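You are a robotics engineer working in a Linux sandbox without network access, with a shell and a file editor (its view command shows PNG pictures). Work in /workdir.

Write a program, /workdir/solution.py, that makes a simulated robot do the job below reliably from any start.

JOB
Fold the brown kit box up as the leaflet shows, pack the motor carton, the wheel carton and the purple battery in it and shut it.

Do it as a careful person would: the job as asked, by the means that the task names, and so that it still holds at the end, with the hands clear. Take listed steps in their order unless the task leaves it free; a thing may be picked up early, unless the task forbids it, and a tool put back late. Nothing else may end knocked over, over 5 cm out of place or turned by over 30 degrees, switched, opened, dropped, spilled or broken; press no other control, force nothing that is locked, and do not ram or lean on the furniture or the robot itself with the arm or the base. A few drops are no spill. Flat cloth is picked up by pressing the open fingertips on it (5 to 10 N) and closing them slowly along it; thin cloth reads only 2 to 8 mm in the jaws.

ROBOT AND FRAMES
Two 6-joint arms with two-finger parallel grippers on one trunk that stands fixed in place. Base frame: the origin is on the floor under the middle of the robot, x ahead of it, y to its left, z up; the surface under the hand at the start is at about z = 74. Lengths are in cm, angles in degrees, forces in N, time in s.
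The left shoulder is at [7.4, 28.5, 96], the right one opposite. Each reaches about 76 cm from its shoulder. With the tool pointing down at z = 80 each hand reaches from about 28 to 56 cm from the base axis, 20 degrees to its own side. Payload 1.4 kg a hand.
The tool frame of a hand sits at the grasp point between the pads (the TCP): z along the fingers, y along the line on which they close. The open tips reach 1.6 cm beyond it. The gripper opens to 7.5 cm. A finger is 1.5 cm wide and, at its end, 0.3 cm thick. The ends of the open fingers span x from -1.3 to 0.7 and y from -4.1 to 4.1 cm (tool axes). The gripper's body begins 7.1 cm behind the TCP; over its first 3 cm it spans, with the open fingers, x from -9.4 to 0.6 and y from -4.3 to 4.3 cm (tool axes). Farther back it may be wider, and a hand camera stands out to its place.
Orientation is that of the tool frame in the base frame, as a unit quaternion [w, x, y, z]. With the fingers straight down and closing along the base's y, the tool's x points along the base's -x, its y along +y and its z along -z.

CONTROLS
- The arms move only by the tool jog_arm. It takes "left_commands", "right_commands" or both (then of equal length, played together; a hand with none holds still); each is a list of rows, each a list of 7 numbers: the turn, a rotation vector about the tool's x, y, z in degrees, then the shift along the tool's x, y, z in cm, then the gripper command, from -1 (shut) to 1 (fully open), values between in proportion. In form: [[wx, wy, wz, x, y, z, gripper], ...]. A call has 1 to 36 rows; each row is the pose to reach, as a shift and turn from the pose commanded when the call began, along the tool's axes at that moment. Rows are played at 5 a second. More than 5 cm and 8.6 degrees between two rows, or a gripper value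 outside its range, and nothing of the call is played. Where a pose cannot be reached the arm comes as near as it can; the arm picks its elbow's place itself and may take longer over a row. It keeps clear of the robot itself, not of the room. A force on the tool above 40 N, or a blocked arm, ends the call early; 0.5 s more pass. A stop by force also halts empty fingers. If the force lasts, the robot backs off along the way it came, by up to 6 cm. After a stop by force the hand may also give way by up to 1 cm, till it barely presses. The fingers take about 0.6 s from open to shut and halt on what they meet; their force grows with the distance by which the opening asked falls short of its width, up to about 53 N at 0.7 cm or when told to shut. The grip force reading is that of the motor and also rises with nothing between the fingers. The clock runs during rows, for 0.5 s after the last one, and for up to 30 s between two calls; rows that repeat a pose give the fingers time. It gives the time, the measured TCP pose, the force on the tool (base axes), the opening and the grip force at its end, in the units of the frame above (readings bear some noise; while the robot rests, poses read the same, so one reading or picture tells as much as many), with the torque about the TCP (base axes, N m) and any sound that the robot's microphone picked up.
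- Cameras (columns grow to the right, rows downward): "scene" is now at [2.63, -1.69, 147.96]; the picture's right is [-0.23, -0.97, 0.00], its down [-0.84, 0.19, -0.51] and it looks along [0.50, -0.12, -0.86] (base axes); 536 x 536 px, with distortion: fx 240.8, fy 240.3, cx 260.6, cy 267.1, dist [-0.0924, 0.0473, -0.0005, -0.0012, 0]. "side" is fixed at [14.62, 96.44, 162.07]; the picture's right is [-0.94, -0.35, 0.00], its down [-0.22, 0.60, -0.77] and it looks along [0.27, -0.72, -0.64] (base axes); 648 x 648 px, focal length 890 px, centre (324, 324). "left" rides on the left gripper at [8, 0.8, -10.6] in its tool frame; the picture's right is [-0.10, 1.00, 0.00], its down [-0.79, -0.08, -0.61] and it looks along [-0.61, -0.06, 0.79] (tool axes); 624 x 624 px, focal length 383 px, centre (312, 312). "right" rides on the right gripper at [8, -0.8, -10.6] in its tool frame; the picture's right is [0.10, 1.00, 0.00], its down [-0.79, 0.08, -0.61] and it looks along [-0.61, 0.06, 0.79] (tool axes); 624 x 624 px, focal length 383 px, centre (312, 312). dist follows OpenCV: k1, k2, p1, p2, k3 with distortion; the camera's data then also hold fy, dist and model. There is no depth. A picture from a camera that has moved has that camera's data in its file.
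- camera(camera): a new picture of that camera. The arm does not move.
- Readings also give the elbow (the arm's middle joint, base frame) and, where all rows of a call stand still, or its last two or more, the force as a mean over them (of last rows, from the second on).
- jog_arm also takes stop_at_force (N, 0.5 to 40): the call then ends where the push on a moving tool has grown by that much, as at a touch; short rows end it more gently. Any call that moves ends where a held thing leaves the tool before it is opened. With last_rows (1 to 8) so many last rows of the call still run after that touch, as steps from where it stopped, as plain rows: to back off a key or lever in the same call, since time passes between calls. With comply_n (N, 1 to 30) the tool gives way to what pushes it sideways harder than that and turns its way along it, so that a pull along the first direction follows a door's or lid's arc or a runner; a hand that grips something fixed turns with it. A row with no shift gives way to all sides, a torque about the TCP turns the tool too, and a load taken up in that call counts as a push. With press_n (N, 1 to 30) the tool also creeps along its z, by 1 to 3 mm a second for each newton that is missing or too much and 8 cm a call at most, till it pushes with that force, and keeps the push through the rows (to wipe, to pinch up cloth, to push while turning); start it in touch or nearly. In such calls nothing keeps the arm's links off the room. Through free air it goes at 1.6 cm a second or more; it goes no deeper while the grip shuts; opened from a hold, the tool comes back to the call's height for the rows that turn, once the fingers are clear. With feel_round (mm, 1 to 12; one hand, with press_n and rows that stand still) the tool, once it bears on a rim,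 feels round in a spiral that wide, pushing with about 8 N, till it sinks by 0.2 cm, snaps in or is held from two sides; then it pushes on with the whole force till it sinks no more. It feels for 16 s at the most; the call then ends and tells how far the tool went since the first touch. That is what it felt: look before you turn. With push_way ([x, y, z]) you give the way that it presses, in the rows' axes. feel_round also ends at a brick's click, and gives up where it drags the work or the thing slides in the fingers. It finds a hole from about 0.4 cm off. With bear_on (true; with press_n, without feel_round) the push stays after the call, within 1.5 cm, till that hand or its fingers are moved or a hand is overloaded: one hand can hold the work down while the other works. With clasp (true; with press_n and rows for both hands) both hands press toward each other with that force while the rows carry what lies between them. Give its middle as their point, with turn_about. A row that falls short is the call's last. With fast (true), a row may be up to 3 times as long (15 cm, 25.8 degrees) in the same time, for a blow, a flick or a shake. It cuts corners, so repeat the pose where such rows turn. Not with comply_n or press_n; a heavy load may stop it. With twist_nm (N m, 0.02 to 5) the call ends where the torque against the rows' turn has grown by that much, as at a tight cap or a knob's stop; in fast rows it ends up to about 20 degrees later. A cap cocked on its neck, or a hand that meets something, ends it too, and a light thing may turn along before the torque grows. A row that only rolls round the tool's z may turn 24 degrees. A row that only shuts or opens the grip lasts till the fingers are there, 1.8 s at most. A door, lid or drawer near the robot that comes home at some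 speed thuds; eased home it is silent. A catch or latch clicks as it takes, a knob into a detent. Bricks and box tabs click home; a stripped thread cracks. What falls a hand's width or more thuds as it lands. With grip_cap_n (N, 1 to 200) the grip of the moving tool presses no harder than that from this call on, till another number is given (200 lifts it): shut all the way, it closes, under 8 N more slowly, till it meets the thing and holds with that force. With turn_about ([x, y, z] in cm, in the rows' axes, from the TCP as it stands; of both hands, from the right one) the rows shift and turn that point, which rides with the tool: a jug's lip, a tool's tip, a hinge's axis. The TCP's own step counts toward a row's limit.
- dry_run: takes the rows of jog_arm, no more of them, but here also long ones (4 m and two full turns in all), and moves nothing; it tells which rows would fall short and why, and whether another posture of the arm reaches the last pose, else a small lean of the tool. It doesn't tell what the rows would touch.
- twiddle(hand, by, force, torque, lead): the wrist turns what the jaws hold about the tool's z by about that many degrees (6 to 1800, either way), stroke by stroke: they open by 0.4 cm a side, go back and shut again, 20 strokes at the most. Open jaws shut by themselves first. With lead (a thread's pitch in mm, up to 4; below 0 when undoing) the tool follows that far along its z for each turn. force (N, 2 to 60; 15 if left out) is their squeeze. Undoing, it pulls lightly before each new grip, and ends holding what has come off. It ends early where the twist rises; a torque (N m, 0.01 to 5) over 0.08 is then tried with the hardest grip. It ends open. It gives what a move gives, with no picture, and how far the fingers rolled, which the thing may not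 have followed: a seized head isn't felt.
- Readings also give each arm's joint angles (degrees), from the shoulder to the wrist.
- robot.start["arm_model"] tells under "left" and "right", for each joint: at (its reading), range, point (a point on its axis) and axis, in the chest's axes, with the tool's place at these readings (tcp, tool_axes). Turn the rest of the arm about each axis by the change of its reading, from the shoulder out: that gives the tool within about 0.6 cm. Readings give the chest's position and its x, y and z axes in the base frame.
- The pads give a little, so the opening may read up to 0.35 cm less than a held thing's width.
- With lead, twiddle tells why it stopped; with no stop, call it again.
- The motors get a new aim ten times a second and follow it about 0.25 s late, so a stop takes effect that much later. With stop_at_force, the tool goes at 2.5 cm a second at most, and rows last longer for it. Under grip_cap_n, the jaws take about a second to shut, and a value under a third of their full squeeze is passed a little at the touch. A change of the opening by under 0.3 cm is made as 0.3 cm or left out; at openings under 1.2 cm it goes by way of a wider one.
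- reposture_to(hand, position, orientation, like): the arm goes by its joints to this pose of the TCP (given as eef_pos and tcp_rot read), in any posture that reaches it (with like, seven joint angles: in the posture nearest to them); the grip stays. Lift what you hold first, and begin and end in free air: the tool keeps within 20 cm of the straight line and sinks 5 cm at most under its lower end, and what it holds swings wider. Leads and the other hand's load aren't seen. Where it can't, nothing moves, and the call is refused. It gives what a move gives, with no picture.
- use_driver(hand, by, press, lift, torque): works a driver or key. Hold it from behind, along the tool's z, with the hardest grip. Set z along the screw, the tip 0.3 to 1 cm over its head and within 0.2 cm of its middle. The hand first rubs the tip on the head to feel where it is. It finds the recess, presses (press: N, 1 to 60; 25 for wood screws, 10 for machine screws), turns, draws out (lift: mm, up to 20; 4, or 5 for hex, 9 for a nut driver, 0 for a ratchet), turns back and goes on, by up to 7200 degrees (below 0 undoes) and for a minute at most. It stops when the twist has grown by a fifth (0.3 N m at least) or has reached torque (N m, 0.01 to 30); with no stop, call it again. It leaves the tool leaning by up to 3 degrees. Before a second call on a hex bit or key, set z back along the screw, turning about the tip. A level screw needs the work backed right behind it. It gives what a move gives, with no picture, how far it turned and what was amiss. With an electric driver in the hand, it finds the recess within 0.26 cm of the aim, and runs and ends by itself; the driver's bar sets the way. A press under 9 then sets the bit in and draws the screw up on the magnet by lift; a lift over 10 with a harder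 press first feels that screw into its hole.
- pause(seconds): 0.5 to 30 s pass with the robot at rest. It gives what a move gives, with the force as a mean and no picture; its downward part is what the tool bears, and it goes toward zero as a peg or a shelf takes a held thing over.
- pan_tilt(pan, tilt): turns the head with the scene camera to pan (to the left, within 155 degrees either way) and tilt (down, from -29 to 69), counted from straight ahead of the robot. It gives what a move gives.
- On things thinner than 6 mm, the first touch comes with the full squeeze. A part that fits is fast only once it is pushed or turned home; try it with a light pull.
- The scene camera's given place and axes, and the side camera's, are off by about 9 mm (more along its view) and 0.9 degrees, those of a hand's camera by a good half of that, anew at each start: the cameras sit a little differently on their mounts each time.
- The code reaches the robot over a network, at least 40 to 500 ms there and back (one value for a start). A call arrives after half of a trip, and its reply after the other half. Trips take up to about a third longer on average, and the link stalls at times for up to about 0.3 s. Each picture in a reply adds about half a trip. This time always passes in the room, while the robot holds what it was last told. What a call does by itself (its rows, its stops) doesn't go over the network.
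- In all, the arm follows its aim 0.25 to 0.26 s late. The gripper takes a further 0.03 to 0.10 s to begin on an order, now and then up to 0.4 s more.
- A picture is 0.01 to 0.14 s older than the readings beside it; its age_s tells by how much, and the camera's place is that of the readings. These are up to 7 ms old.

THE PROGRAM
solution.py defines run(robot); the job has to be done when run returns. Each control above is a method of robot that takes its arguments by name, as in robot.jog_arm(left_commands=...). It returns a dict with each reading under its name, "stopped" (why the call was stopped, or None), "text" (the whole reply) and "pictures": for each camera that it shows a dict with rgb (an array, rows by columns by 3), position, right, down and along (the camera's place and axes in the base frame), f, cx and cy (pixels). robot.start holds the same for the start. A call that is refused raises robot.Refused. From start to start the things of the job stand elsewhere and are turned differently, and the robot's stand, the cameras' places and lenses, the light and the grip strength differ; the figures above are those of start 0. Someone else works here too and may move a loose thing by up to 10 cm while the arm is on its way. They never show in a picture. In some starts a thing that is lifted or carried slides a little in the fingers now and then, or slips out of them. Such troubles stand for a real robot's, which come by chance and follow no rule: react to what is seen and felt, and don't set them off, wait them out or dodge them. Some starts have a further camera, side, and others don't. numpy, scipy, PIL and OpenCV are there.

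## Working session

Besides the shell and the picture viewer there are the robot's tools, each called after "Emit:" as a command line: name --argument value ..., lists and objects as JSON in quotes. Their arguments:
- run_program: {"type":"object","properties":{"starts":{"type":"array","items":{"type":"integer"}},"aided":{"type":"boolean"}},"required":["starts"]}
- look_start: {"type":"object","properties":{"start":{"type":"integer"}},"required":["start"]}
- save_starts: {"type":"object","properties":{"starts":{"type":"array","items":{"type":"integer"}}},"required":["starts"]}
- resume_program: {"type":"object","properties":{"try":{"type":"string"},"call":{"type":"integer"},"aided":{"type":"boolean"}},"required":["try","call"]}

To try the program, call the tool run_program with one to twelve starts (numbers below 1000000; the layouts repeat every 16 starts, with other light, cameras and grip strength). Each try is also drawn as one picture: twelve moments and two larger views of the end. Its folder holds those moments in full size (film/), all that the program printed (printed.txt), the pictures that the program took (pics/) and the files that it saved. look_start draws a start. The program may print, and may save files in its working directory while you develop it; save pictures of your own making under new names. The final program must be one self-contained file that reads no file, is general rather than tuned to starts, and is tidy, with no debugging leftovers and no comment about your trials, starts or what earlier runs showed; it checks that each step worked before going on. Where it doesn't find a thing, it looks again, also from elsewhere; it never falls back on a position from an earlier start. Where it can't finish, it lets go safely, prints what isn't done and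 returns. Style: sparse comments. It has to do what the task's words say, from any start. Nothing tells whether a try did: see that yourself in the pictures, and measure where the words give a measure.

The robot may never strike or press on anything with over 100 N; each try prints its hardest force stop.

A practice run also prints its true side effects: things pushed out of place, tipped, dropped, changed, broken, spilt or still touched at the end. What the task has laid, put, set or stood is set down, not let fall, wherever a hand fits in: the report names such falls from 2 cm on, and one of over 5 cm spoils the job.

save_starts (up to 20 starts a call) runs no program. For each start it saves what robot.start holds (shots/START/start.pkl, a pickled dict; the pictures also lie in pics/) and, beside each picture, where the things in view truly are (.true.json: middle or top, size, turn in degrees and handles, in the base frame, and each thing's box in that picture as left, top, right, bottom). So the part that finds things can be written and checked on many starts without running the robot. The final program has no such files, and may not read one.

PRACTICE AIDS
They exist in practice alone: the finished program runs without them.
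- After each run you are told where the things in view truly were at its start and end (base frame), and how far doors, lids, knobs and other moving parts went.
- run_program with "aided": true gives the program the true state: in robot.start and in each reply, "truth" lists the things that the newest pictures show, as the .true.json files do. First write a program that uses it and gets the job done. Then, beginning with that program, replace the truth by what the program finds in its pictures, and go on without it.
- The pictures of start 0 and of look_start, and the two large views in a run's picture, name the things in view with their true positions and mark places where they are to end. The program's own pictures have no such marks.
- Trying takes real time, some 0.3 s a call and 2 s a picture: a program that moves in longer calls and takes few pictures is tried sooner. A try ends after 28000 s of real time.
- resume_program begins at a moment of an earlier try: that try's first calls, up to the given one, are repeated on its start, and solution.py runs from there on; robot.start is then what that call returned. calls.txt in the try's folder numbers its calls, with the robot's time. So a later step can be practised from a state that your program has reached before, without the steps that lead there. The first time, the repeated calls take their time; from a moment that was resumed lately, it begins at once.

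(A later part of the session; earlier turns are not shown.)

View /workdir/tmp/a.png

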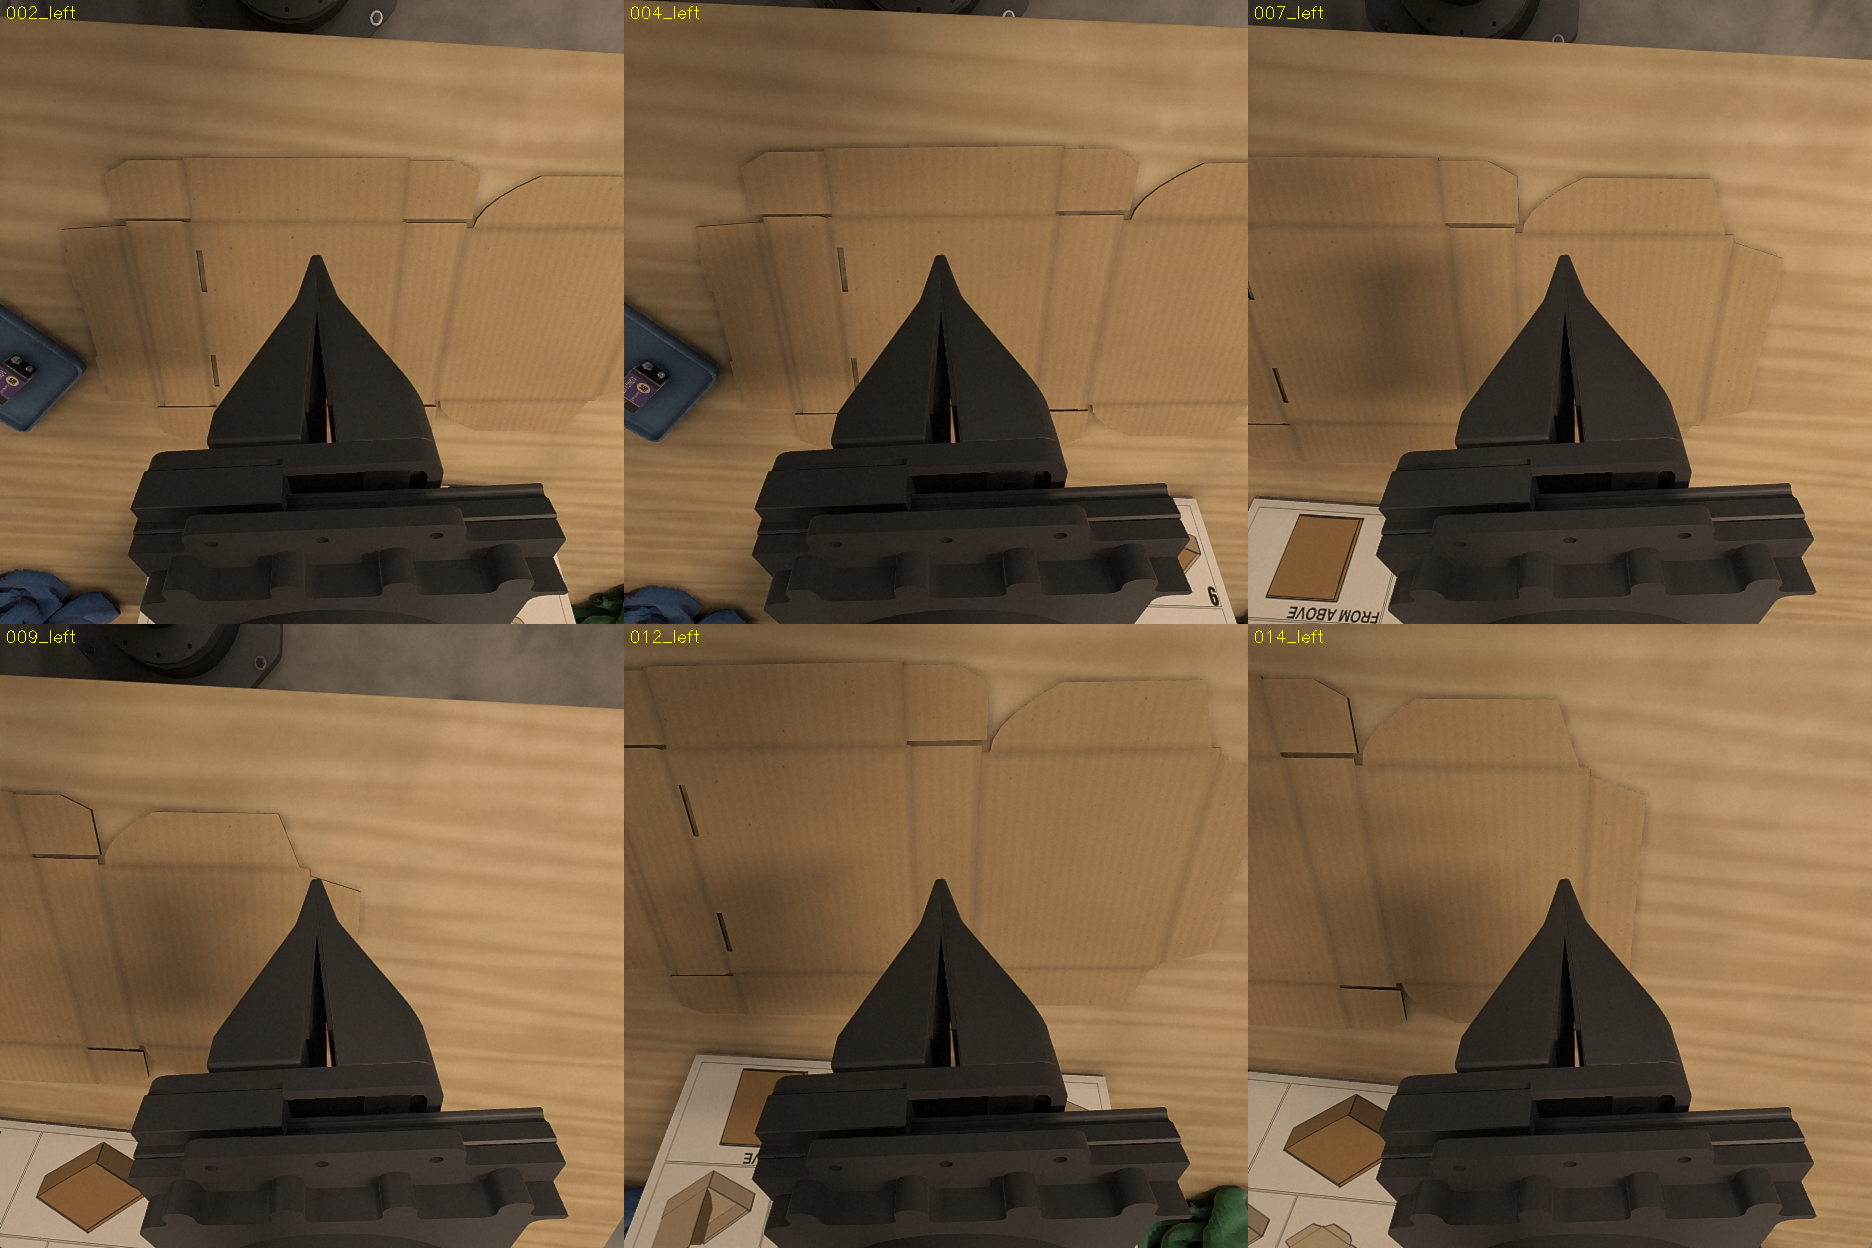

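View /workdir/tmp/b.png

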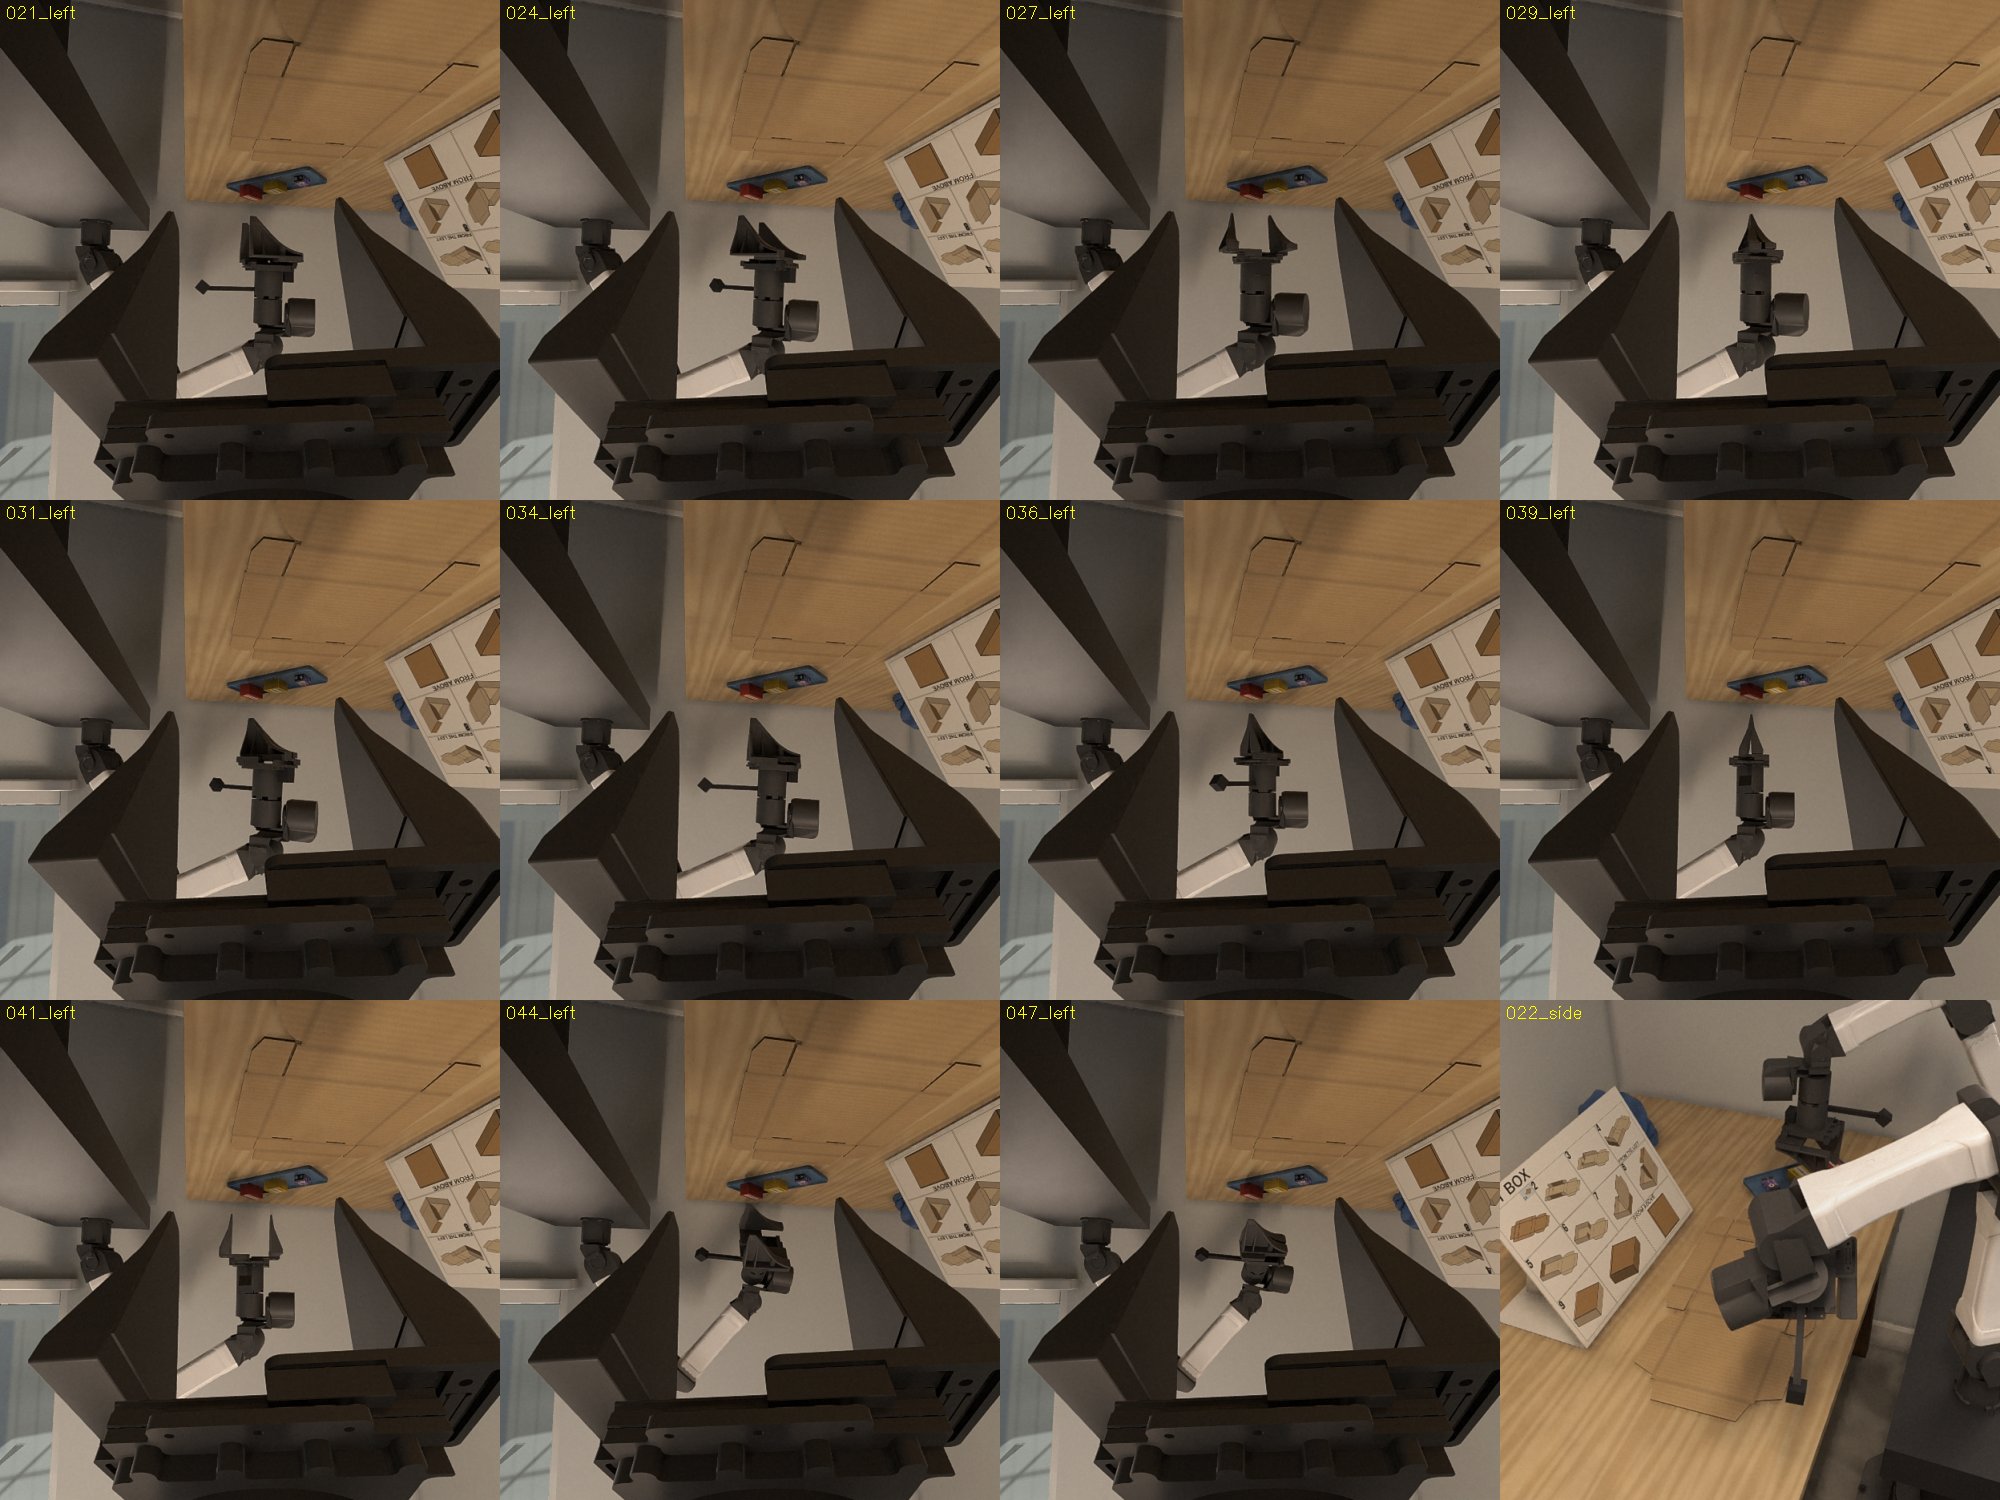

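```bash
cd /workdir; python3 -c "
import cv2, numpy as np
a=[cv2.resize(cv2.imread(f'runs/003_start0/pics/0{i}_left.png')[250:480,230:410][::-1,::-1],None,fx=3,fy=3,interpolation=cv2.INTER_CUBIC) for i in (34,39,41,29,27,31)]
a=[(255*(x/255.)**0.55).astype(np.uint8) for x in a]
cv2.imwrite('tmp/a.png',np.vstack([np.hstack(a[:3]),np.hstack(a[3:])]))
"
cat > dev/kin_test.py <<'EOF'
import pickle, numpy as np
from scipy.spatial.transform import Rotation as Rot
for s in (0,1,5,9):
  d=pickle.load(open(f'shots/{s}/start.pkl','rb'))
  for h in ('left','right'):
    m=d['arm_model'][h]
    pts=np.array(m['point']); ax=np.array(m['axis']); at=np.array(m['at'])
    def fk(q):
        R=np.eye(3); t=np.zeros(3); out=[]
        for i in range(7):
            out.append((R@pts[i]+t, R@ax[i]))
            if i==2: continue
            Ri=Rot.from_rotvec(ax[i]/np.linalg.norm(ax[i])*np.radians(q[i]-at[i])).as_matrix()
            t=t+R@(pts[i]-Ri@pts[i]); R=R@Ri
        return R@np.array(m['tcp'])+t, R@np.array(m['tool_axes']).T, out
    p,R,o=fk([0,0,0,90,0,90,0])
    print(s,h,np.round(p,2),np.round(R,3).tolist())
    print('   ',[ (np.round(a,2).tolist(),np.round(b,2).tolist()) for a,b in o])
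EOF
python3 dev/kin_test.py; python3 -c "
import pickle
for c,p,l,t in pickle.load(open('runs/003_start0/e2.pkl','rb')):
    print(c,l['left_eef_pos'],l['left_joint angles'],l['right_eef_pos'],l['right_joint angles'], [k+':'+str(l[k]) for k in l if 'short' in k])
"
```

```text
0 left [56.53 29.99 28.  ] [[-0.0, 0.0, 1.0], [0.0, 1.0, -0.0], [-1.0, -0.0, -0.0]]
    [([6.0, 30.0, -4.09], [0.0, 0.0, -1.0]), ([8.0, 30.0, 0.0], [0.0, 1.0, 0.0]), ([8.0, 30.0, 0.0], [0.0, 0.0, 0.0]), ([8.0, 30.0, 26.4], [0.0, 1.0, -0.0]), ([32.5, 30.0, 32.4], [0.0, 1.0, -0.0]), ([39.91, 30.0, 36.35], [0.0, -0.0, 1.0]), ([43.43, 30.0, 32.4], [-1.0, 0.0, 0.0])]
0 right [ 56.53 -30.    28.01] [[0.0, 0.0, 1.0], [-0.0, 1.0, -0.0], [-1.0, -0.0, 0.0]]
    [([6.0, -30.0, -4.09], [0.0, 0.0, 1.0]), ([8.0, -29.99, 0.0], [0.0, 1.0, 0.0]), ([8.0, -29.99, 0.0], [0.0, 0.0, 0.0]), ([8.0, -30.0, 26.4], [0.0, 1.0, -0.0]), ([32.5, -30.0, 32.4], [0.0, 1.0, 0.0]), ([39.9, -30.01, 36.35], [0.0, -0.0, -1.0]), ([43.43, -30.0, 32.4], [1.0, -0.0, 0.0])]
1 left [56.53 30.01 28.01] [[0.0, -0.0, 1.0], [0.0, 1.0, 0.0], [-1.0, 0.0, 0.0]]
    [([6.0, 30.0, -4.09], [0.0, 0.0, -1.0]), ([8.0, 30.0, 0.0], [-0.0, 1.0, 0.0]), ([8.0, 30.0, 0.0], [0.0, 0.0, 0.0]), ([7.99, 30.0, 26.4], [-0.0, 1.0, -0.0]), ([32.49, 30.0, 32.41], [-0.0, 1.0, 0.0]), ([39.9, 30.01, 36.36], [0.0, 0.0, 1.0]), ([43.42, 30.01, 32.41], [-1.0, -0.0, -0.0])]
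1 right [ 56.53 -29.99  28.  ] [[0.0, -0.0, 1.0], [0.0, 1.0, 0.0], [-1.0, 0.0, 0.0]]
    [([6.0, -30.0, -4.09], [0.0, 0.0, 1.0]), ([8.0, -30.0, -0.0], [-0.0, 1.0, 0.0]), ([8.0, -30.0, -0.0], [0.0, 0.0, 0.0]), ([8.01, -30.0, 26.4], [-0.0, 1.0, -0.0]), ([32.5, -30.0, 32.4], [-0.0, 1.0, -0.0]), ([39.9, -30.0, 36.36], [0.0, 0.0, -1.0]), ([43.43, -30.0, 32.41], [1.0, 0.0, 0.0])]
5 left [56.53 30.   27.99] [[-0.0, -0.0, 1.0], [0.0, 1.0, 0.0], [-1.0, 0.0, -0.0]]
    [([6.0, 30.0, -4.09], [0.0, 0.0, -1.0]), ([8.0, 30.0, 0.0], [-0.0, 1.0, 0.0]), ([8.0, 30.0, 0.0], [0.0, 0.0, 0.0]), ([8.0, 30.0, 26.4], [-0.0, 1.0, 0.0]), ([32.5, 29.99, 32.4], [-0.0, 1.0, -0.0]), ([39.9, 30.0, 36.34], [0.0, 0.0, 1.0]), ([43.43, 30.0, 32.4], [-1.0, -0.0, 0.0])]
5 right [ 56.53 -30.    28.01] [[-0.0, -0.0, 1.0], [-0.0, 1.0, 0.0], [-1.0, -0.0, 0.0]]
    [([6.0, -30.0, -4.09], [0.0, 0.0, 1.0]), ([8.0, -30.0, 0.0], [-0.0, 1.0, 0.0]), ([8.0, -30.0, 0.0], [0.0, 0.0, 0.0]), ([8.0, -29.99, 26.4], [-0.0, 1.0, -0.0]), ([32.5, -30.0, 32.4], [-0.0, 1.0, -0.0]), ([39.9, -30.0, 36.35], [0.0, 0.0, -1.0]), ([43.43, -30.0, 32.4], [1.0, 0.0, 0.0])]
9 left [56.53 30.   28.  ] [[-0.0, 0.0, 1.0], [0.0, 1.0, -0.0], [-1.0, 0.0, -0.0]]
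    [([6.0, 30.0, -4.09], [0.0, 0.0, -1.0]), ([8.0, 30.0, -0.0], [0.0, 1.0, 0.0]), ([8.0, 30.0, -0.0], [0.0, 0.0, 0.0]), ([8.0, 30.0, 26.4], [0.0, 1.0, -0.0]), ([32.5, 29.99, 32.4], [0.0, 1.0, -0.0]), ([39.9, 30.0, 36.35], [0.0, -0.0, 1.0]), ([43.43, 30.0, 32.41], [-1.0, 0.0, 0.0])]
9 right [ 56.53 -30.    28.  ] [[-0.0, -0.0, 1.0], [0.0, 1.0, 0.0], [-1.0, 0.0, -0.0]]
    [([6.0, -30.0, -4.09], [0.0, 0.0, 1.0]), ([8.0, -29.99, 0.0], [-0.0, 1.0, 0.0]), ([8.0, -29.99, 0.0], [0.0, 0.0, 0.0]), ([8.0, -30.0, 26.4], [-0.0, 1.0, 0.0]), ([32.5, -30.0, 32.4], [-0.0, 1.0, 0.0]), ([39.89, -29.99, 36.35], [-0.0, -0.0, -1.0]), ([43.43, -29.99, 32.4], [1.0, 0.0, -0.0])]
left [36.09, 5.08, 92.3] [34.0, 43.6, 0.0, 59.4, 84.2, 85.2, 34.2] [31.23, -24.08, 95.03] [11.0, 6.9, 0.0, 104.0, 69.0, 89.4, 10.7] []
left [37.09, 3.18, 90.9] [35.1, 50.9, 0.0, 50.1, 86.9, 84.5, 34.3] [31.22, -24.08, 95.03] [11.0, 6.9, 0.0, 104.0, 69.0, 89.4, 10.7] []
left [36.56, 21.69, 90.07] [12.1, 32.7, 0.0, 83.9, 75.5, 87.4, 12.4] [31.22, -24.08, 95.03] [11.0, 6.9, 0.0, 104.0, 69.0, 89.4, 10.7] []
left [34.71, 35.65, 89.95] [-9.2, 27.8, 0.0, 91.7, 72.7, 91.1, -8.5] [31.22, -24.08, 95.03] [11.0, 6.9, 0.0, 104.1, 69.0, 89.4, 10.7] []
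left [42.75, 15.05, 91.23] [18.9, 49.1, 0.0, 52.4, 86.8, 86.9, 17.9] [31.22, -24.08, 95.03] [11.0, 6.9, 0.0, 104.1, 69.0, 89.4, 10.7] []
left [41.89, 33.65, 89.99] [-5.2, 44.0, 0.0, 65.4, 82.9, 90.1, -4.5] [31.22, -24.08, 95.03] [11.0, 6.9, 0.0, 104.1, 69.0, 89.4, 10.7] []
left [43.02, 46.94, 90.78] [-21.3, 50.1, 0.0, 50.9, 85.4, 92.9, -20.1] [31.22, -24.08, 95.03] [11.0, 6.9, 0.0, 104.1, 69.0, 89.4, 10.7] []
left [29.72, 33.97, 96.44] [-29.3, 1.1, 0.0, 111.7, 84.5, 48.2, -116.8] [38.99, -13.08, 88.75] [24.0, 33.3, 0.0, 82.6, 64.3, 89.3, 23.8] []
side [29.72, 33.97, 96.44] [-29.3, 1.1, 0.0, 111.7, 84.5, 48.2, -116.8] [38.99, -13.08, 88.75] [24.0, 33.3, 0.0, 82.6, 64.3, 89.3, 23.8] []
left [29.71, 33.93, 96.46] [-29.3, 1.1, 0.0, 111.8, 84.6, 48.0, -117.2] [39.46, -12.76, 88.76] [28.9, 34.4, 0.0, 80.7, 64.4, 89.7, -15.2] []
left [29.7, 33.93, 96.44] [-29.4, 1.1, 0.0, 111.8, 84.6, 48.0, -117.2] [39.36, -12.83, 87.78] [32.7, 32.0, 0.0, 86.9, 62.4, 89.6, -56.2] []
left [29.69, 33.93, 96.44] [-29.4, 1.1, 0.0, 111.8, 84.6, 48.0, -117.2] [39.36, -12.82, 87.78] [32.7, 32.0, 0.0, 86.9, 62.4, 89.6, -56.4] []
left [29.68, 33.92, 96.42] [-29.4, 1.1, 0.0, 111.8, 84.6, 48.0, -117.2] [39.32, -12.58, 88.65] [29.4, 34.0, 0.0, 81.5, 63.7, 89.7, -16.6] []
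left [29.67, 33.92, 96.41] [-29.4, 1.1, 0.0, 111.9, 84.6, 48.0, -117.2] [39.68, -12.35, 88.7] [24.9, 34.3, 0.0, 81.0, 63.8, 89.7, 23.6] []
left [29.66, 33.89, 96.4] [-29.4, 1.1, 0.0, 111.9, 84.6, 48.0, -117.2] [39.27, -12.46, 87.82] [21.6, 30.9, 0.0, 88.6, 61.9, 89.8, 65.5] []
left [29.66, 33.88, 96.39] [-29.4, 1.1, 0.0, 111.9, 84.6, 48.0, -117.2] [39.28, -12.49, 87.93] [21.0, 25.1, 0.0, 97.1, 59.1, 89.8, 99.9] []
left [29.66, 33.87, 96.39] [-29.4, 1.2, 0.0, 111.9, 84.7, 48.0, -117.2] [39.25, -12.44, 87.92] [21.1, 25.1, 0.0, 97.0, 59.2, 89.7, 99.9] []
left [29.64, 33.86, 96.37] [-29.4, 1.2, 0.0, 111.9, 84.7, 48.0, -117.2] [39.3, -12.68, 88.49] [4.7, 31.2, 0.0, 106.6, 33.5, 31.4, 9.3] []
right [29.64, 33.86, 96.37] [-29.4, 1.2, 0.0, 111.9, 84.7, 48.0, -117.2] [39.3, -12.68, 88.49] [4.7, 31.2, 0.0, 106.6, 33.5, 31.4, 9.3] []
left [29.64, 33.86, 96.37] [-29.4, 1.2, 0.0, 112.0, 84.7, 48.0, -117.2] [39.29, -12.66, 88.52] [4.6, 31.4, 0.0, 106.5, 33.6, 31.2, 9.3] []
right [29.64, 33.86, 96.37] [-29.4, 1.2, 0.0, 112.0, 84.7, 48.0, -117.2] [39.29, -12.66, 88.52] [4.6, 31.4, 0.0, 106.5, 33.6, 31.2, 9.3] []
```

View /workdir/tmp/a.png

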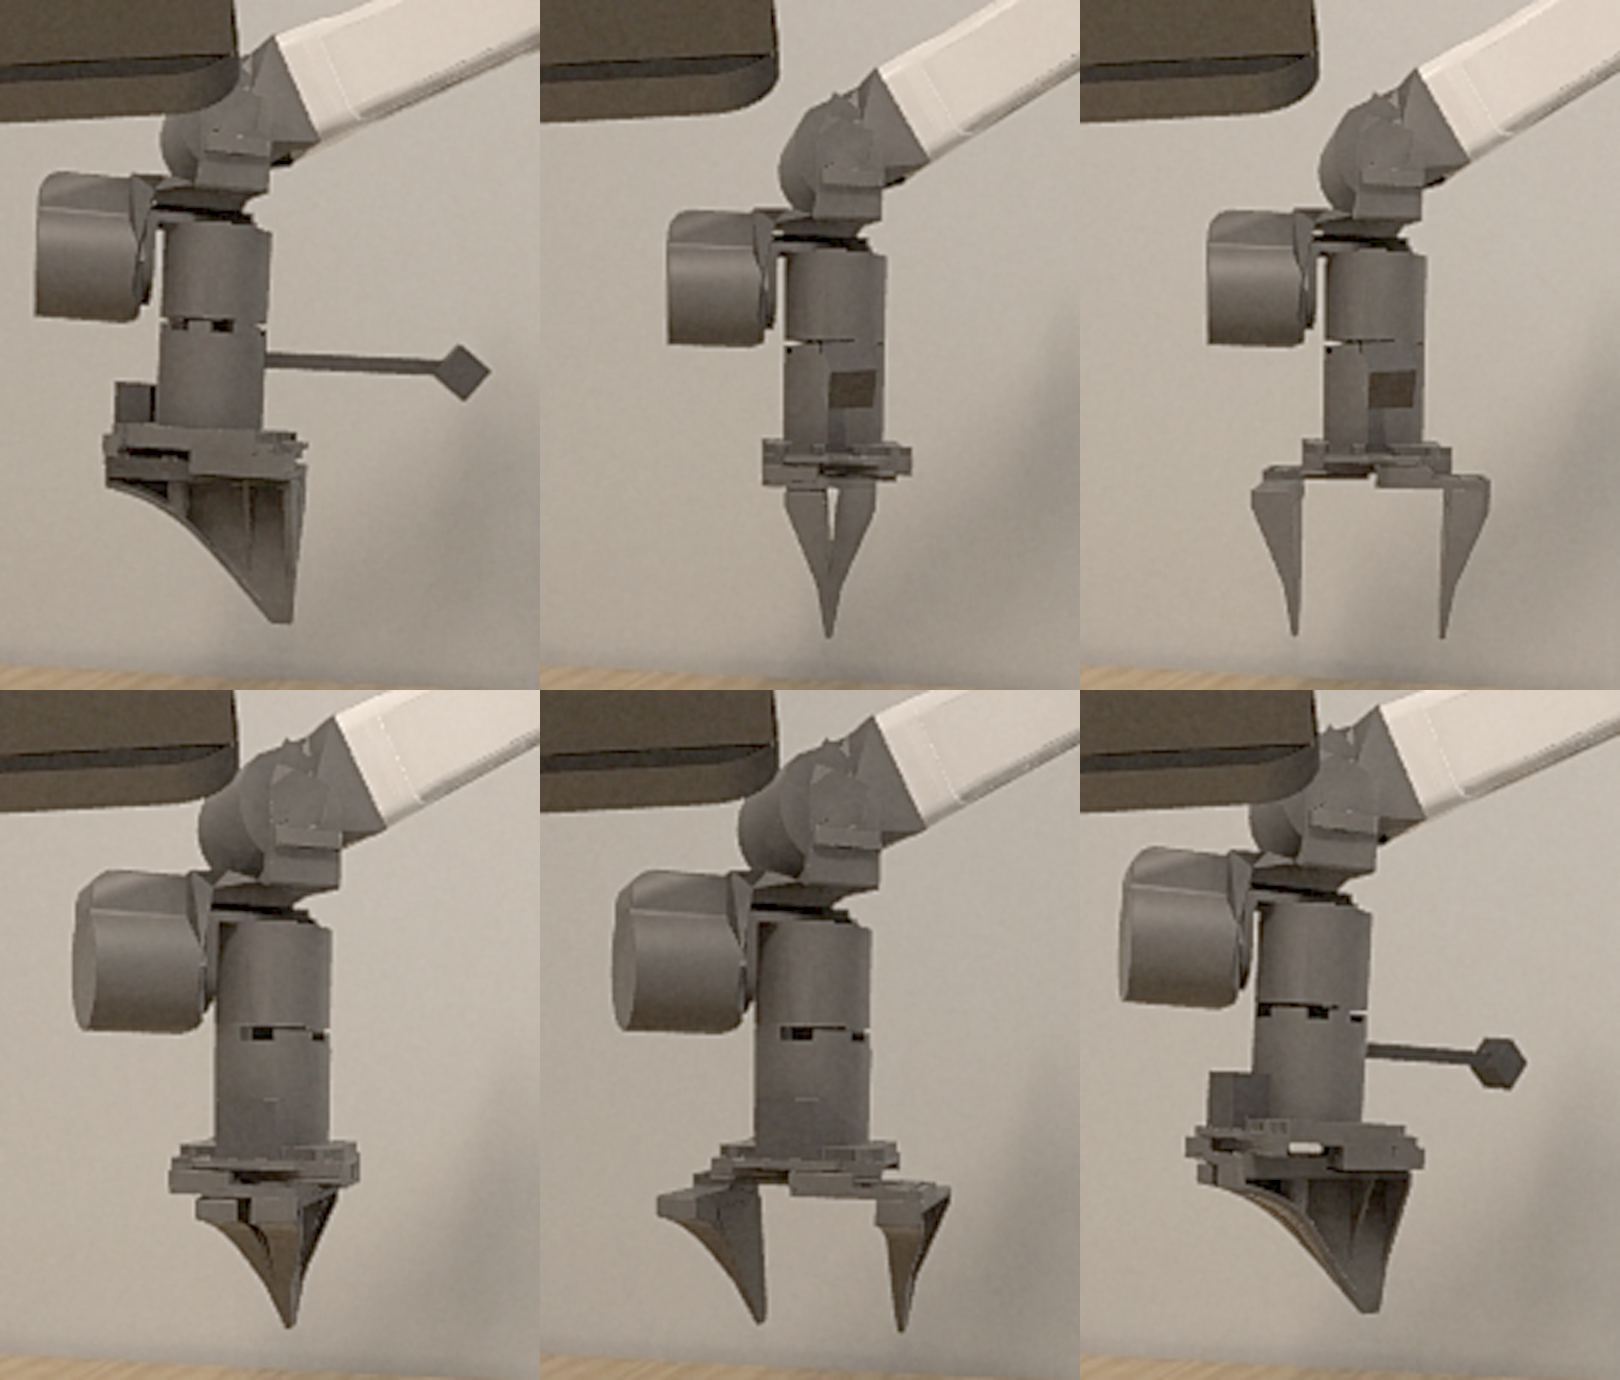

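```bash
cd /workdir; python3 -c "
import pickle
o=pickle.load(open('runs/003_start0/e2.pkl','rb'))
for i in (1,7): print(o[i][2]['text'], o[i][2]['stopped']); print()
"
python3 - <<'EOF'
import json, glob, numpy as np, collections
acc=collections.defaultdict(list)
for s in range(16):
    T={}
    for f in glob.glob(f'/workdir/shots/{s}/pics/*.true.json'):
        for t in json.load(open(f))['things']: T[t['name']]=t
    c=np.array(T['brown kit box']['centre'])
    # refine yaw from the parts
    yaw=np.radians(T['brown kit box']['yaw'])
    if 'brown kit box lid' in T and 'brown kit box inner wall' in T:
        d=np.array(T['brown kit box lid']['centre'])-T['brown kit box inner wall']['centre']; yaw=np.arctan2(d[1],d[0])-np.pi/2
    R=np.array([[np.cos(yaw),-np.sin(yaw),0],[np.sin(yaw),np.cos(yaw),0],[0,0,1]])
    for n,t in T.items():
        if 'moves' in t:
            acc[n].append(np.r_[R.T@(t['pivot']-c),R.T@(t['centre']-c), R.T@(t['handles'][0]-c) if 'handles' in t else [0,0,0]])
        if 'top' in t: acc[n].append(R.T@(t['top']-c))
for n,a in sorted(acc.items()): print(n,len(a),np.round(np.mean(a,0),2), np.round(np.std(a,0).max(),2))
EOF
```

```text
clock: 3.4
left_eef_pos: [37.09, 3.18, 90.9]
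left_tcp_rot: [-0.083, 0.003, 0.997, -0.001]
left_force: [-7.4, 5.3, -2.1]
left_moment: [0.05, -0.07, -0.08]
left_finger_gap: 0.0
left_gripper_force: 40.6
left_joint angles: [35.1, 50.9, 0.0, 50.1, 86.9, 84.5, 34.3]
left_elbow: [24.4, 17.11, 112.7]
left hand out of reach, approached as far as the arm can: row 2 (row 2: joint 4 at its end (1 is at the shoulder); short by 0.9 cm and 1.0 degrees)
right_eef_pos: [31.22, -24.08, 95.03]
right_tcp_rot: [-0.001, -0.003, 1.0, 0.005]
right_force: [0.2, -0.7, 0.1]
right_moment: [-0.02, 0.02, -0.02]
right_finger_gap: 7.5
right_gripper_force: 0.1
right_joint angles: [11.0, 6.9, 0.0, 104.0, 69.0, 89.4, 10.7]
right_elbow: [11.1, -29.0, 122.2]
left joints allow a turn about the tool's z of: [0.0, -80.0]
chest position: [0.01, -0.02, 96.0]
chest axes: [[1.0, 0.0, 0.0], [0.0, 1.0, 0.0], [0.0, 0.0, 1.0]]
head pan, tilt: [-13.1, 59.1] None

clock: 24.0
left_eef_pos: [29.72, 33.97, 96.44]
left_tcp_rot: [0.296, 0.6, 0.705, -0.237]
left_force: [0.7, -2.1, 1.0]
left_moment: [0.09, 0.02, -0.01]
left_finger_gap: 7.5
left_gripper_force: 0.1
left_joint angles: [-29.3, 1.1, 0.0, 111.7, 84.5, 48.2, -116.8]
left_elbow: [8.22, 31.2, 122.4]
left hand out of reach, approached as far as the arm can: row 16 (row 16: joint 6 at its end (1 is at the shoulder); short by 0.5 cm and 5.0 degrees)
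right_eef_pos: [38.99, -13.08, 88.75]
right_tcp_rot: [-0.004, -0.003, 1.0, 0.004]
right_force: [-5.4, -3.3, -0.7]
right_moment: [0.05, 0.06, 0.08]
right_finger_gap: 7.5
right_gripper_force: 0.0
right_joint angles: [24.0, 33.3, 0.0, 82.6, 64.3, 89.3, 23.8]
right_elbow: [21.09, -23.31, 118.08]
left joints allow a turn about the tool's z of: [0.0, -250.0]
right joints allow a turn about the tool's z of: [90.0, -150.0]
chest position: [0.01, -0.02, 96.0]
chest axes: [[1.0, 0.0, 0.0], [0.0, 1.0, 0.0], [0.0, 0.0, 1.0]]
head pan, tilt: [-13.1, 59.1] None

brown kit box back wall 16 [1.000e-02 8.680e+00 0.000e+00 1.000e-02 1.108e+01 0.000e+00 0.000e+00
 0.000e+00 0.000e+00] 0.07
brown kit box front wall 16 [ 0.000e+00 -8.640e+00  0.000e+00 -1.000e-02 -1.107e+01  0.000e+00
  0.000e+00  0.000e+00  0.000e+00] 0.06
brown kit box inner wall 15 [-1.000e-02 -1.413e+01  0.000e+00 -1.000e-02 -1.649e+01  0.000e+00
 -1.000e-02 -1.806e+01  0.000e+00] 0.08
brown kit box inside 16 [0.   0.19 0.2 ] 0.04
brown kit box left back ear 16 [-11.62   8.33   0.   -11.55  11.03   0.   -10.59  13.07   0.  ] 0.07
brown kit box left front ear 15 [-11.62  -8.3    0.   -11.55 -11.23   0.   -10.59 -13.52   0.  ] 0.06
brown kit box left lid wing 12 [ -8.7   21.64   0.   -10.57  21.97   0.   -11.91  23.05   0.  ] 0.1
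brown kit box left side 15 [ -9.16   0.02   0.   -11.58   0.02   0.     0.     0.     0.  ] 0.06
brown kit box lid 7 [-1.000e-02  1.347e+01  0.000e+00 -1.000e-02  2.163e+01  0.000e+00
  0.000e+00  0.000e+00  0.000e+00] 0.06
brown kit box lid flap 2 [-2.000e-02  2.979e+01  0.000e+00 -4.000e-02  3.174e+01  0.000e+00
 -2.000e-02  3.299e+01  0.000e+00] 0.04
brown kit box right back ear 5 [11.6   8.32  0.   11.53 11.    0.   11.1  13.06  0.  ] 0.08
brown kit box right front ear 10 [ 11.61  -8.3    0.    11.54 -11.23   0.    11.11 -13.51   0.  ] 0.08
brown kit box right lid wing 1 [ 8.63 21.67  0.   10.58 21.94  0.   11.86 23.1   0.  ] 0.0
brown kit box right side 14 [ 9.15 -0.    0.   11.56  0.    0.    0.    0.    0.  ] 0.06
brown kit box wall top 15 [-1.000e-02 -1.344e+01  0.000e+00 -1.000e-02 -1.382e+01  0.000e+00
  0.000e+00  0.000e+00  0.000e+00] 0.07
```

```bash
cd /workdir; cat > dev/kin.py <<'EOF'
import numpy as np, cv2, pickle, time, math
from scipy.spatial.transform import Rotation as Rot

X, Y, Z = np.eye(3)
DOWN = np.diag([-1.0, 1.0, -1.0])
HANDS = ('left', 'right')
SIDE = {'left': 1.0, 'right': -1.0}
LIMITS = np.array([[-148, 173], [-88, 118], [2, 175], [-88, 88], [2, 178], [-118, 118]], float)
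V = lambda *a: np.array(a, float)


def quat_R(q):
    return Rot.from_quat([q[1], q[2], q[3], q[0]]).as_matrix()


def R_quat(R):
    q = Rot.from_matrix(R).as_quat()
    return [float(v) for v in (q[3], q[0], q[1], q[2])]


def unit(v):
    v = np.asarray(v, float)
    return v / np.linalg.norm(v)


def rot(axis, deg):
    return cv2.Rodrigues(unit(axis) * math.radians(deg))[0]


def rotvec(R):
    return np.degrees(Rot.from_matrix(R).as_rotvec())


TOOL0 = np.array([[0, 0, 1.0], [0, 1, 0], [-1, 0, 0]])


def fk(h, q, links=False):
    s = SIDE[h]
    R1 = rot(Z, -s * q[0])
    sh = V(6, 30 * s, 96) + R1 @ V(2, 0, 0)
    el = sh + R1 @ rot(Y, q[1]) @ V(0, 0, 26.4)
    R3 = R1 @ rot(Y, q[1] + q[2] - 90)
    j4 = el + R3 @ V(24.5, 0, 6)
    R4 = R3 @ rot(Y, q[3])
    w = j4 + R4 @ V(7.4, 0, 0)
    R = R4 @ rot(Z, s * (q[4] - 90)) @ rot(X, -s * q[5]) @ TOOL0
    p = w + R @ V(4.4, 0, 16.63)
    return (p, R, (sh, el, j4, w, R4)) if links else (p, R)


def ik(h, p, R):
    s = SIDE[h]
    w = p - R @ V(4.4, 0, 16.63) - V(6, 30 * s, 96)
    yaw = math.degrees(math.atan2(w[1], w[0]))
    Rl = rot(Z, -yaw) @ R
    z = Rl[:, 2]
    side = math.degrees(math.asin(np.clip(z[1], -1, 1)))
    pitch = math.atan2(-z[2], z[0])
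    r = math.hypot(w[0], w[1]) - 2 - 7.4 * math.cos(pitch)
    u = w[2] + 7.4 * math.sin(pitch)
    a, b, d = 26.4, math.hypot(24.5, 6), math.hypot(r, u)
    if d > a + b - 0.05 or d < 5:
        return None
    q2 = 90 - math.degrees(math.atan2(u, r) + math.acos((a * a + d * d - b * b) / (2 * a * d)))
    q3 = 180 - math.degrees(math.acos((a * a + b * b - d * d) / (2 * a * b))) + math.degrees(math.atan2(6, 24.5))
    pitch = math.degrees(pitch)
    M = (rot(Y, pitch) @ rot(Z, side)).T @ Rl @ TOOL0.T
    roll = math.degrees(math.atan2(M[2, 1], M[1, 1]))
    return V(-s * yaw, q2, q3, pitch + 90 - q2 - q3, 90 + s * side, -s * roll)


def margin(h, p, R):
    q = ik(h, p, R)
    return -99.0 if q is None else float(min((q - LIMITS[:, 0]).min(), (LIMITS[:, 1] - q).min()))
EOF
cat > dev/base.py <<'EOF'

class Bot:
    def __init__(s, robot):
        s.r = robot
        s.last = robot.start
        s.cmd = {h: s.pose(h) for h in HANDS}
        s.grip = {h: s.last[h + '_finger_gap'] / 3.75 - 1 for h in HANDS}
        s.log = []
        s.pics = []
        s.T = {}
        s.note(robot.start)
    def note(s, r):
        for t in r.get('truth') or []:
            s.T[t['name'].replace('brown kit box ', '')] = t
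        s.fresh = [t['name'].replace('brown kit box ', '') for t in r.get('truth') or []]
    def pose(s, h):
        return np.array(s.last[h + '_eef_pos'], float), quat_R(s.last[h + '_tcp_rot'])
    def q(s, h):
        return np.delete(np.array(s.last[h + '_joint angles'], float), 2)
    def take(s, r, tag=''):
        s.last = r
        s.note(r)
        s.log.append((tag, {k: v for k, v in r.items() if k != 'pictures'}, {h: (s.cmd[h][0].copy(), s.cmd[h][1].copy()) for h in s.cmd}))
        for line in r['text'].split('\n'):
            k = line.split(':')[0]
            if not (k.startswith(('left_', 'right_', 'chest', 'head', 'clock')) or 'joints allow' in k):
                print('   !!', r['clock'], line)
        return r
    def line(s, h, t, n, start=None):
        p0, R0 = (start or s.cmd[h])[:2]
        rv = Rot.from_matrix(R0.T @ t[1]).as_rotvec()
        g = t[2] if len(t) > 2 else s.grip[h]
        return [(p0 + (t[0] - p0) * i / n, R0 @ Rot.from_rotvec(rv * i / n).as_matrix(), g) for i in range(1, n + 1)]
    def go(s, step=2.0, turn=6.0, hold=0, joint=False, **kw):
        tg = {h: kw.pop(h) for h in HANDS if h in kw}
        n = 1
        for h, t in tg.items():
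            p0, R0 = s.cmd[h]
            n = max(n, np.linalg.norm(t[0] - p0) / step, np.linalg.norm(rotvec(R0.T @ t[1])) / turn)
        n = int(np.ceil(n))
        path = {}
        for h, t in tg.items():
            if joint:
                n2 = int(n * 1.3) + 1
                q0, q1 = ik(h, *s.cmd[h]), ik(h, *t[:2])
                g = t[2] if len(t) > 2 else s.grip[h]
                P = [(*fk(h, q0 + (q1 - q0) * i / n2), g) for i in range(1, n2 + 1)]
            else:
                P = s.line(h, t, n)
            path[h] = P + [P[-1]] * hold
        return s.play(path, **kw)
    def play(s, path, **kw):
        n = len(next(iter(path.values())))
        for h, P in path.items():
            m = min(margin(h, p, R) for p, R, g in P)
            if m < 1: print('   margin', h, m, [np.round(ik(h, p, R)) if ik(h, p, R) is not None else None for p, R, g in (P[0], P[-1])])
        for a in range(0, n, 36):
            args = {}
            for h, P in path.items():
                p0, R0 = s.cmd[h]
                args[h + '_commands'] = [[*map(float, rotvec(R0.T @ R)), *map(float, R0.T @ (p - p0)), float(np.clip(g, -1, 1))] for p, R, g in P[a:a + 36]]
            r = s.r.jog_arm(**args, **kw)
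            for h, P in path.items():
                p, R, g = P[a:a + 36][-1]
                s.cmd[h] = (np.array(p, float), R); s.grip[h] = g
            s.take(r)
            if r['stopped'] or 'out of reach' in r['text']:
                print('STOP', r['stopped'])
                for h in path: s.cmd[h] = s.pose(h)
                break
        return r
    def cam(s, c, tag=''):
        r = s.r.camera(camera=c)
        s.note(r)
        s.pics.append((c, r['pictures'][c], {k: v for k, v in s.last.items() if k != 'pictures'}, r.get('truth'), tag))
        return r
    def save(s):
        pickle.dump((s.log, s.pics), open('log.pkl', 'wb'))
    def box(s):
        t = s.T['brown kit box']
        return np.array([t['centre'][0], t['centre'][1], 74.0]), rot(Z, t['yaw'])
    def state(s, tag='', hands=HANDS):
        t = s.T.get('brown kit box')
        print(f"[{s.last['clock']:.1f}] {tag}: box {t['centre']} yaw {t['yaw']} tilt {t['tilt']} |", ', '.join(f"{n} {s.T[n]['now']:.0f}" for n in s.fresh if 'now' in s.T[n] and abs(s.T[n]['now']) > 0.5))
        for h in hands:
            p, R = s.pose(h)
            print('      ', h, np.round(p, 2), 'err', np.round(p - s.cmd[h][0], 2), 'F', s.last[h + '_force'], 'gap', s.last[h + '_finger_gap'])


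def tool(z, x):
    z = unit(z); x = unit(np.asarray(x, float) - z * (z @ x))
    return np.column_stack([x, np.cross(z, x), z])
EOF
cat > dev/e3.py <<'EOF'
def run(robot):
    b = Bot(robot)
    rng = np.random.default_rng(0)
    b.go(left=(V(36, 18, 88), rot(Y, -15) @ DOWN, -1), right=(V(36, -18, 88), rot(Y, -15) @ DOWN, -1), hold=2)
    for i in range(70):
        tg = {}
        for h in HANDS:
            while True:
                if i % 3 == 0:
                    p = V(rng.uniform(32, 52), SIDE[h] * rng.uniform(12, 24), rng.uniform(82, 92))
                    R = rot(X, SIDE[h] * rng.uniform(-30, 0)) @ rot(Y, rng.uniform(-40, 0)) @ rot(Z, rng.uniform(-60, 60)) @ DOWN
                else:
                    p = b.cmd[h][0] + rng.normal(size=3) * (0.3 if i % 2 else 1.0)
                    R = b.cmd[h][1]
                if margin(h, p, R) > 8: break
            tg[h] = (p, R)
        b.go(joint=True, hold=i % 2 * 2, **tg)
    b.save()
EOF
cat dev/kin.py dev/base.py dev/e3.py > solution.py; python3 -c "
import sys; sys.path.insert(0,'dev')
from kin import *
for c,p,l,t in pickle.load(open('runs/003_start0/e2.pkl','rb'))[::4]:
    for h in HANDS:
        q=np.delete(l[h+'_joint angles'],2); P,R=fk(h,q); print(np.round(P-l[h+'_eef_pos'],2), np.round(rotvec(R.T@quat_R(l[h+'_tcp_rot'])),1), np.round(ik(h,P,R)-q,3))
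"
```

```text
[-0.05  0.    0.03] [ 0.1 -0.  -0.1] [ 0.  0. -0.  0.  0. -0.]
[ 0.02 -0.    0.02] [ 0.   0.1 -0. ] [ 0. -0.  0.  0.  0.  0.]
[-0.05  0.01 -0.03] [ 0.  -0.  -0.1] [ 0. -0.  0.  0.  0.  0.]
[-0.01 -0.01 -0.02] [ 0.  0. -0.] [ 0.  0.  0. -0.  0.  0.]
[ 0.02 -0.    0.  ] [-0.   0.1 -0. ] [ 0. -0.  0. -0.  0.  0.]
[ 0.05 -0.05  0.02] [ 0.1 -0.  -0.1] [ 0. -0. -0.  0.  0.  0.]
[0.04 0.01 0.02] [ 0.1 -0.1 -0. ] [ 0. -0. -0.  0.  0. -0.]
[-0.01  0.01  0.01] [-0.1  0.   0.1] [-0.  0. -0. -0.  0. -0.]
[-0.01  0.02 -0.01] [-0.1  0.1  0.1] [ 0. -0.  0.  0. -0.  0.]
[0.01 0.01 0.03] [ 0. -0.  0.] [-0.  0. -0.  0.  0.  0.]
[-0.03  0.01 -0.02] [-0.1  0.   0.1] [ 0.  0.  0. -0.  0. -0.]
[ 0.04 -0.02 -0.02] [ 0.  0. -0.] [ 0. -0.  0.  0.  0. -0.]
```

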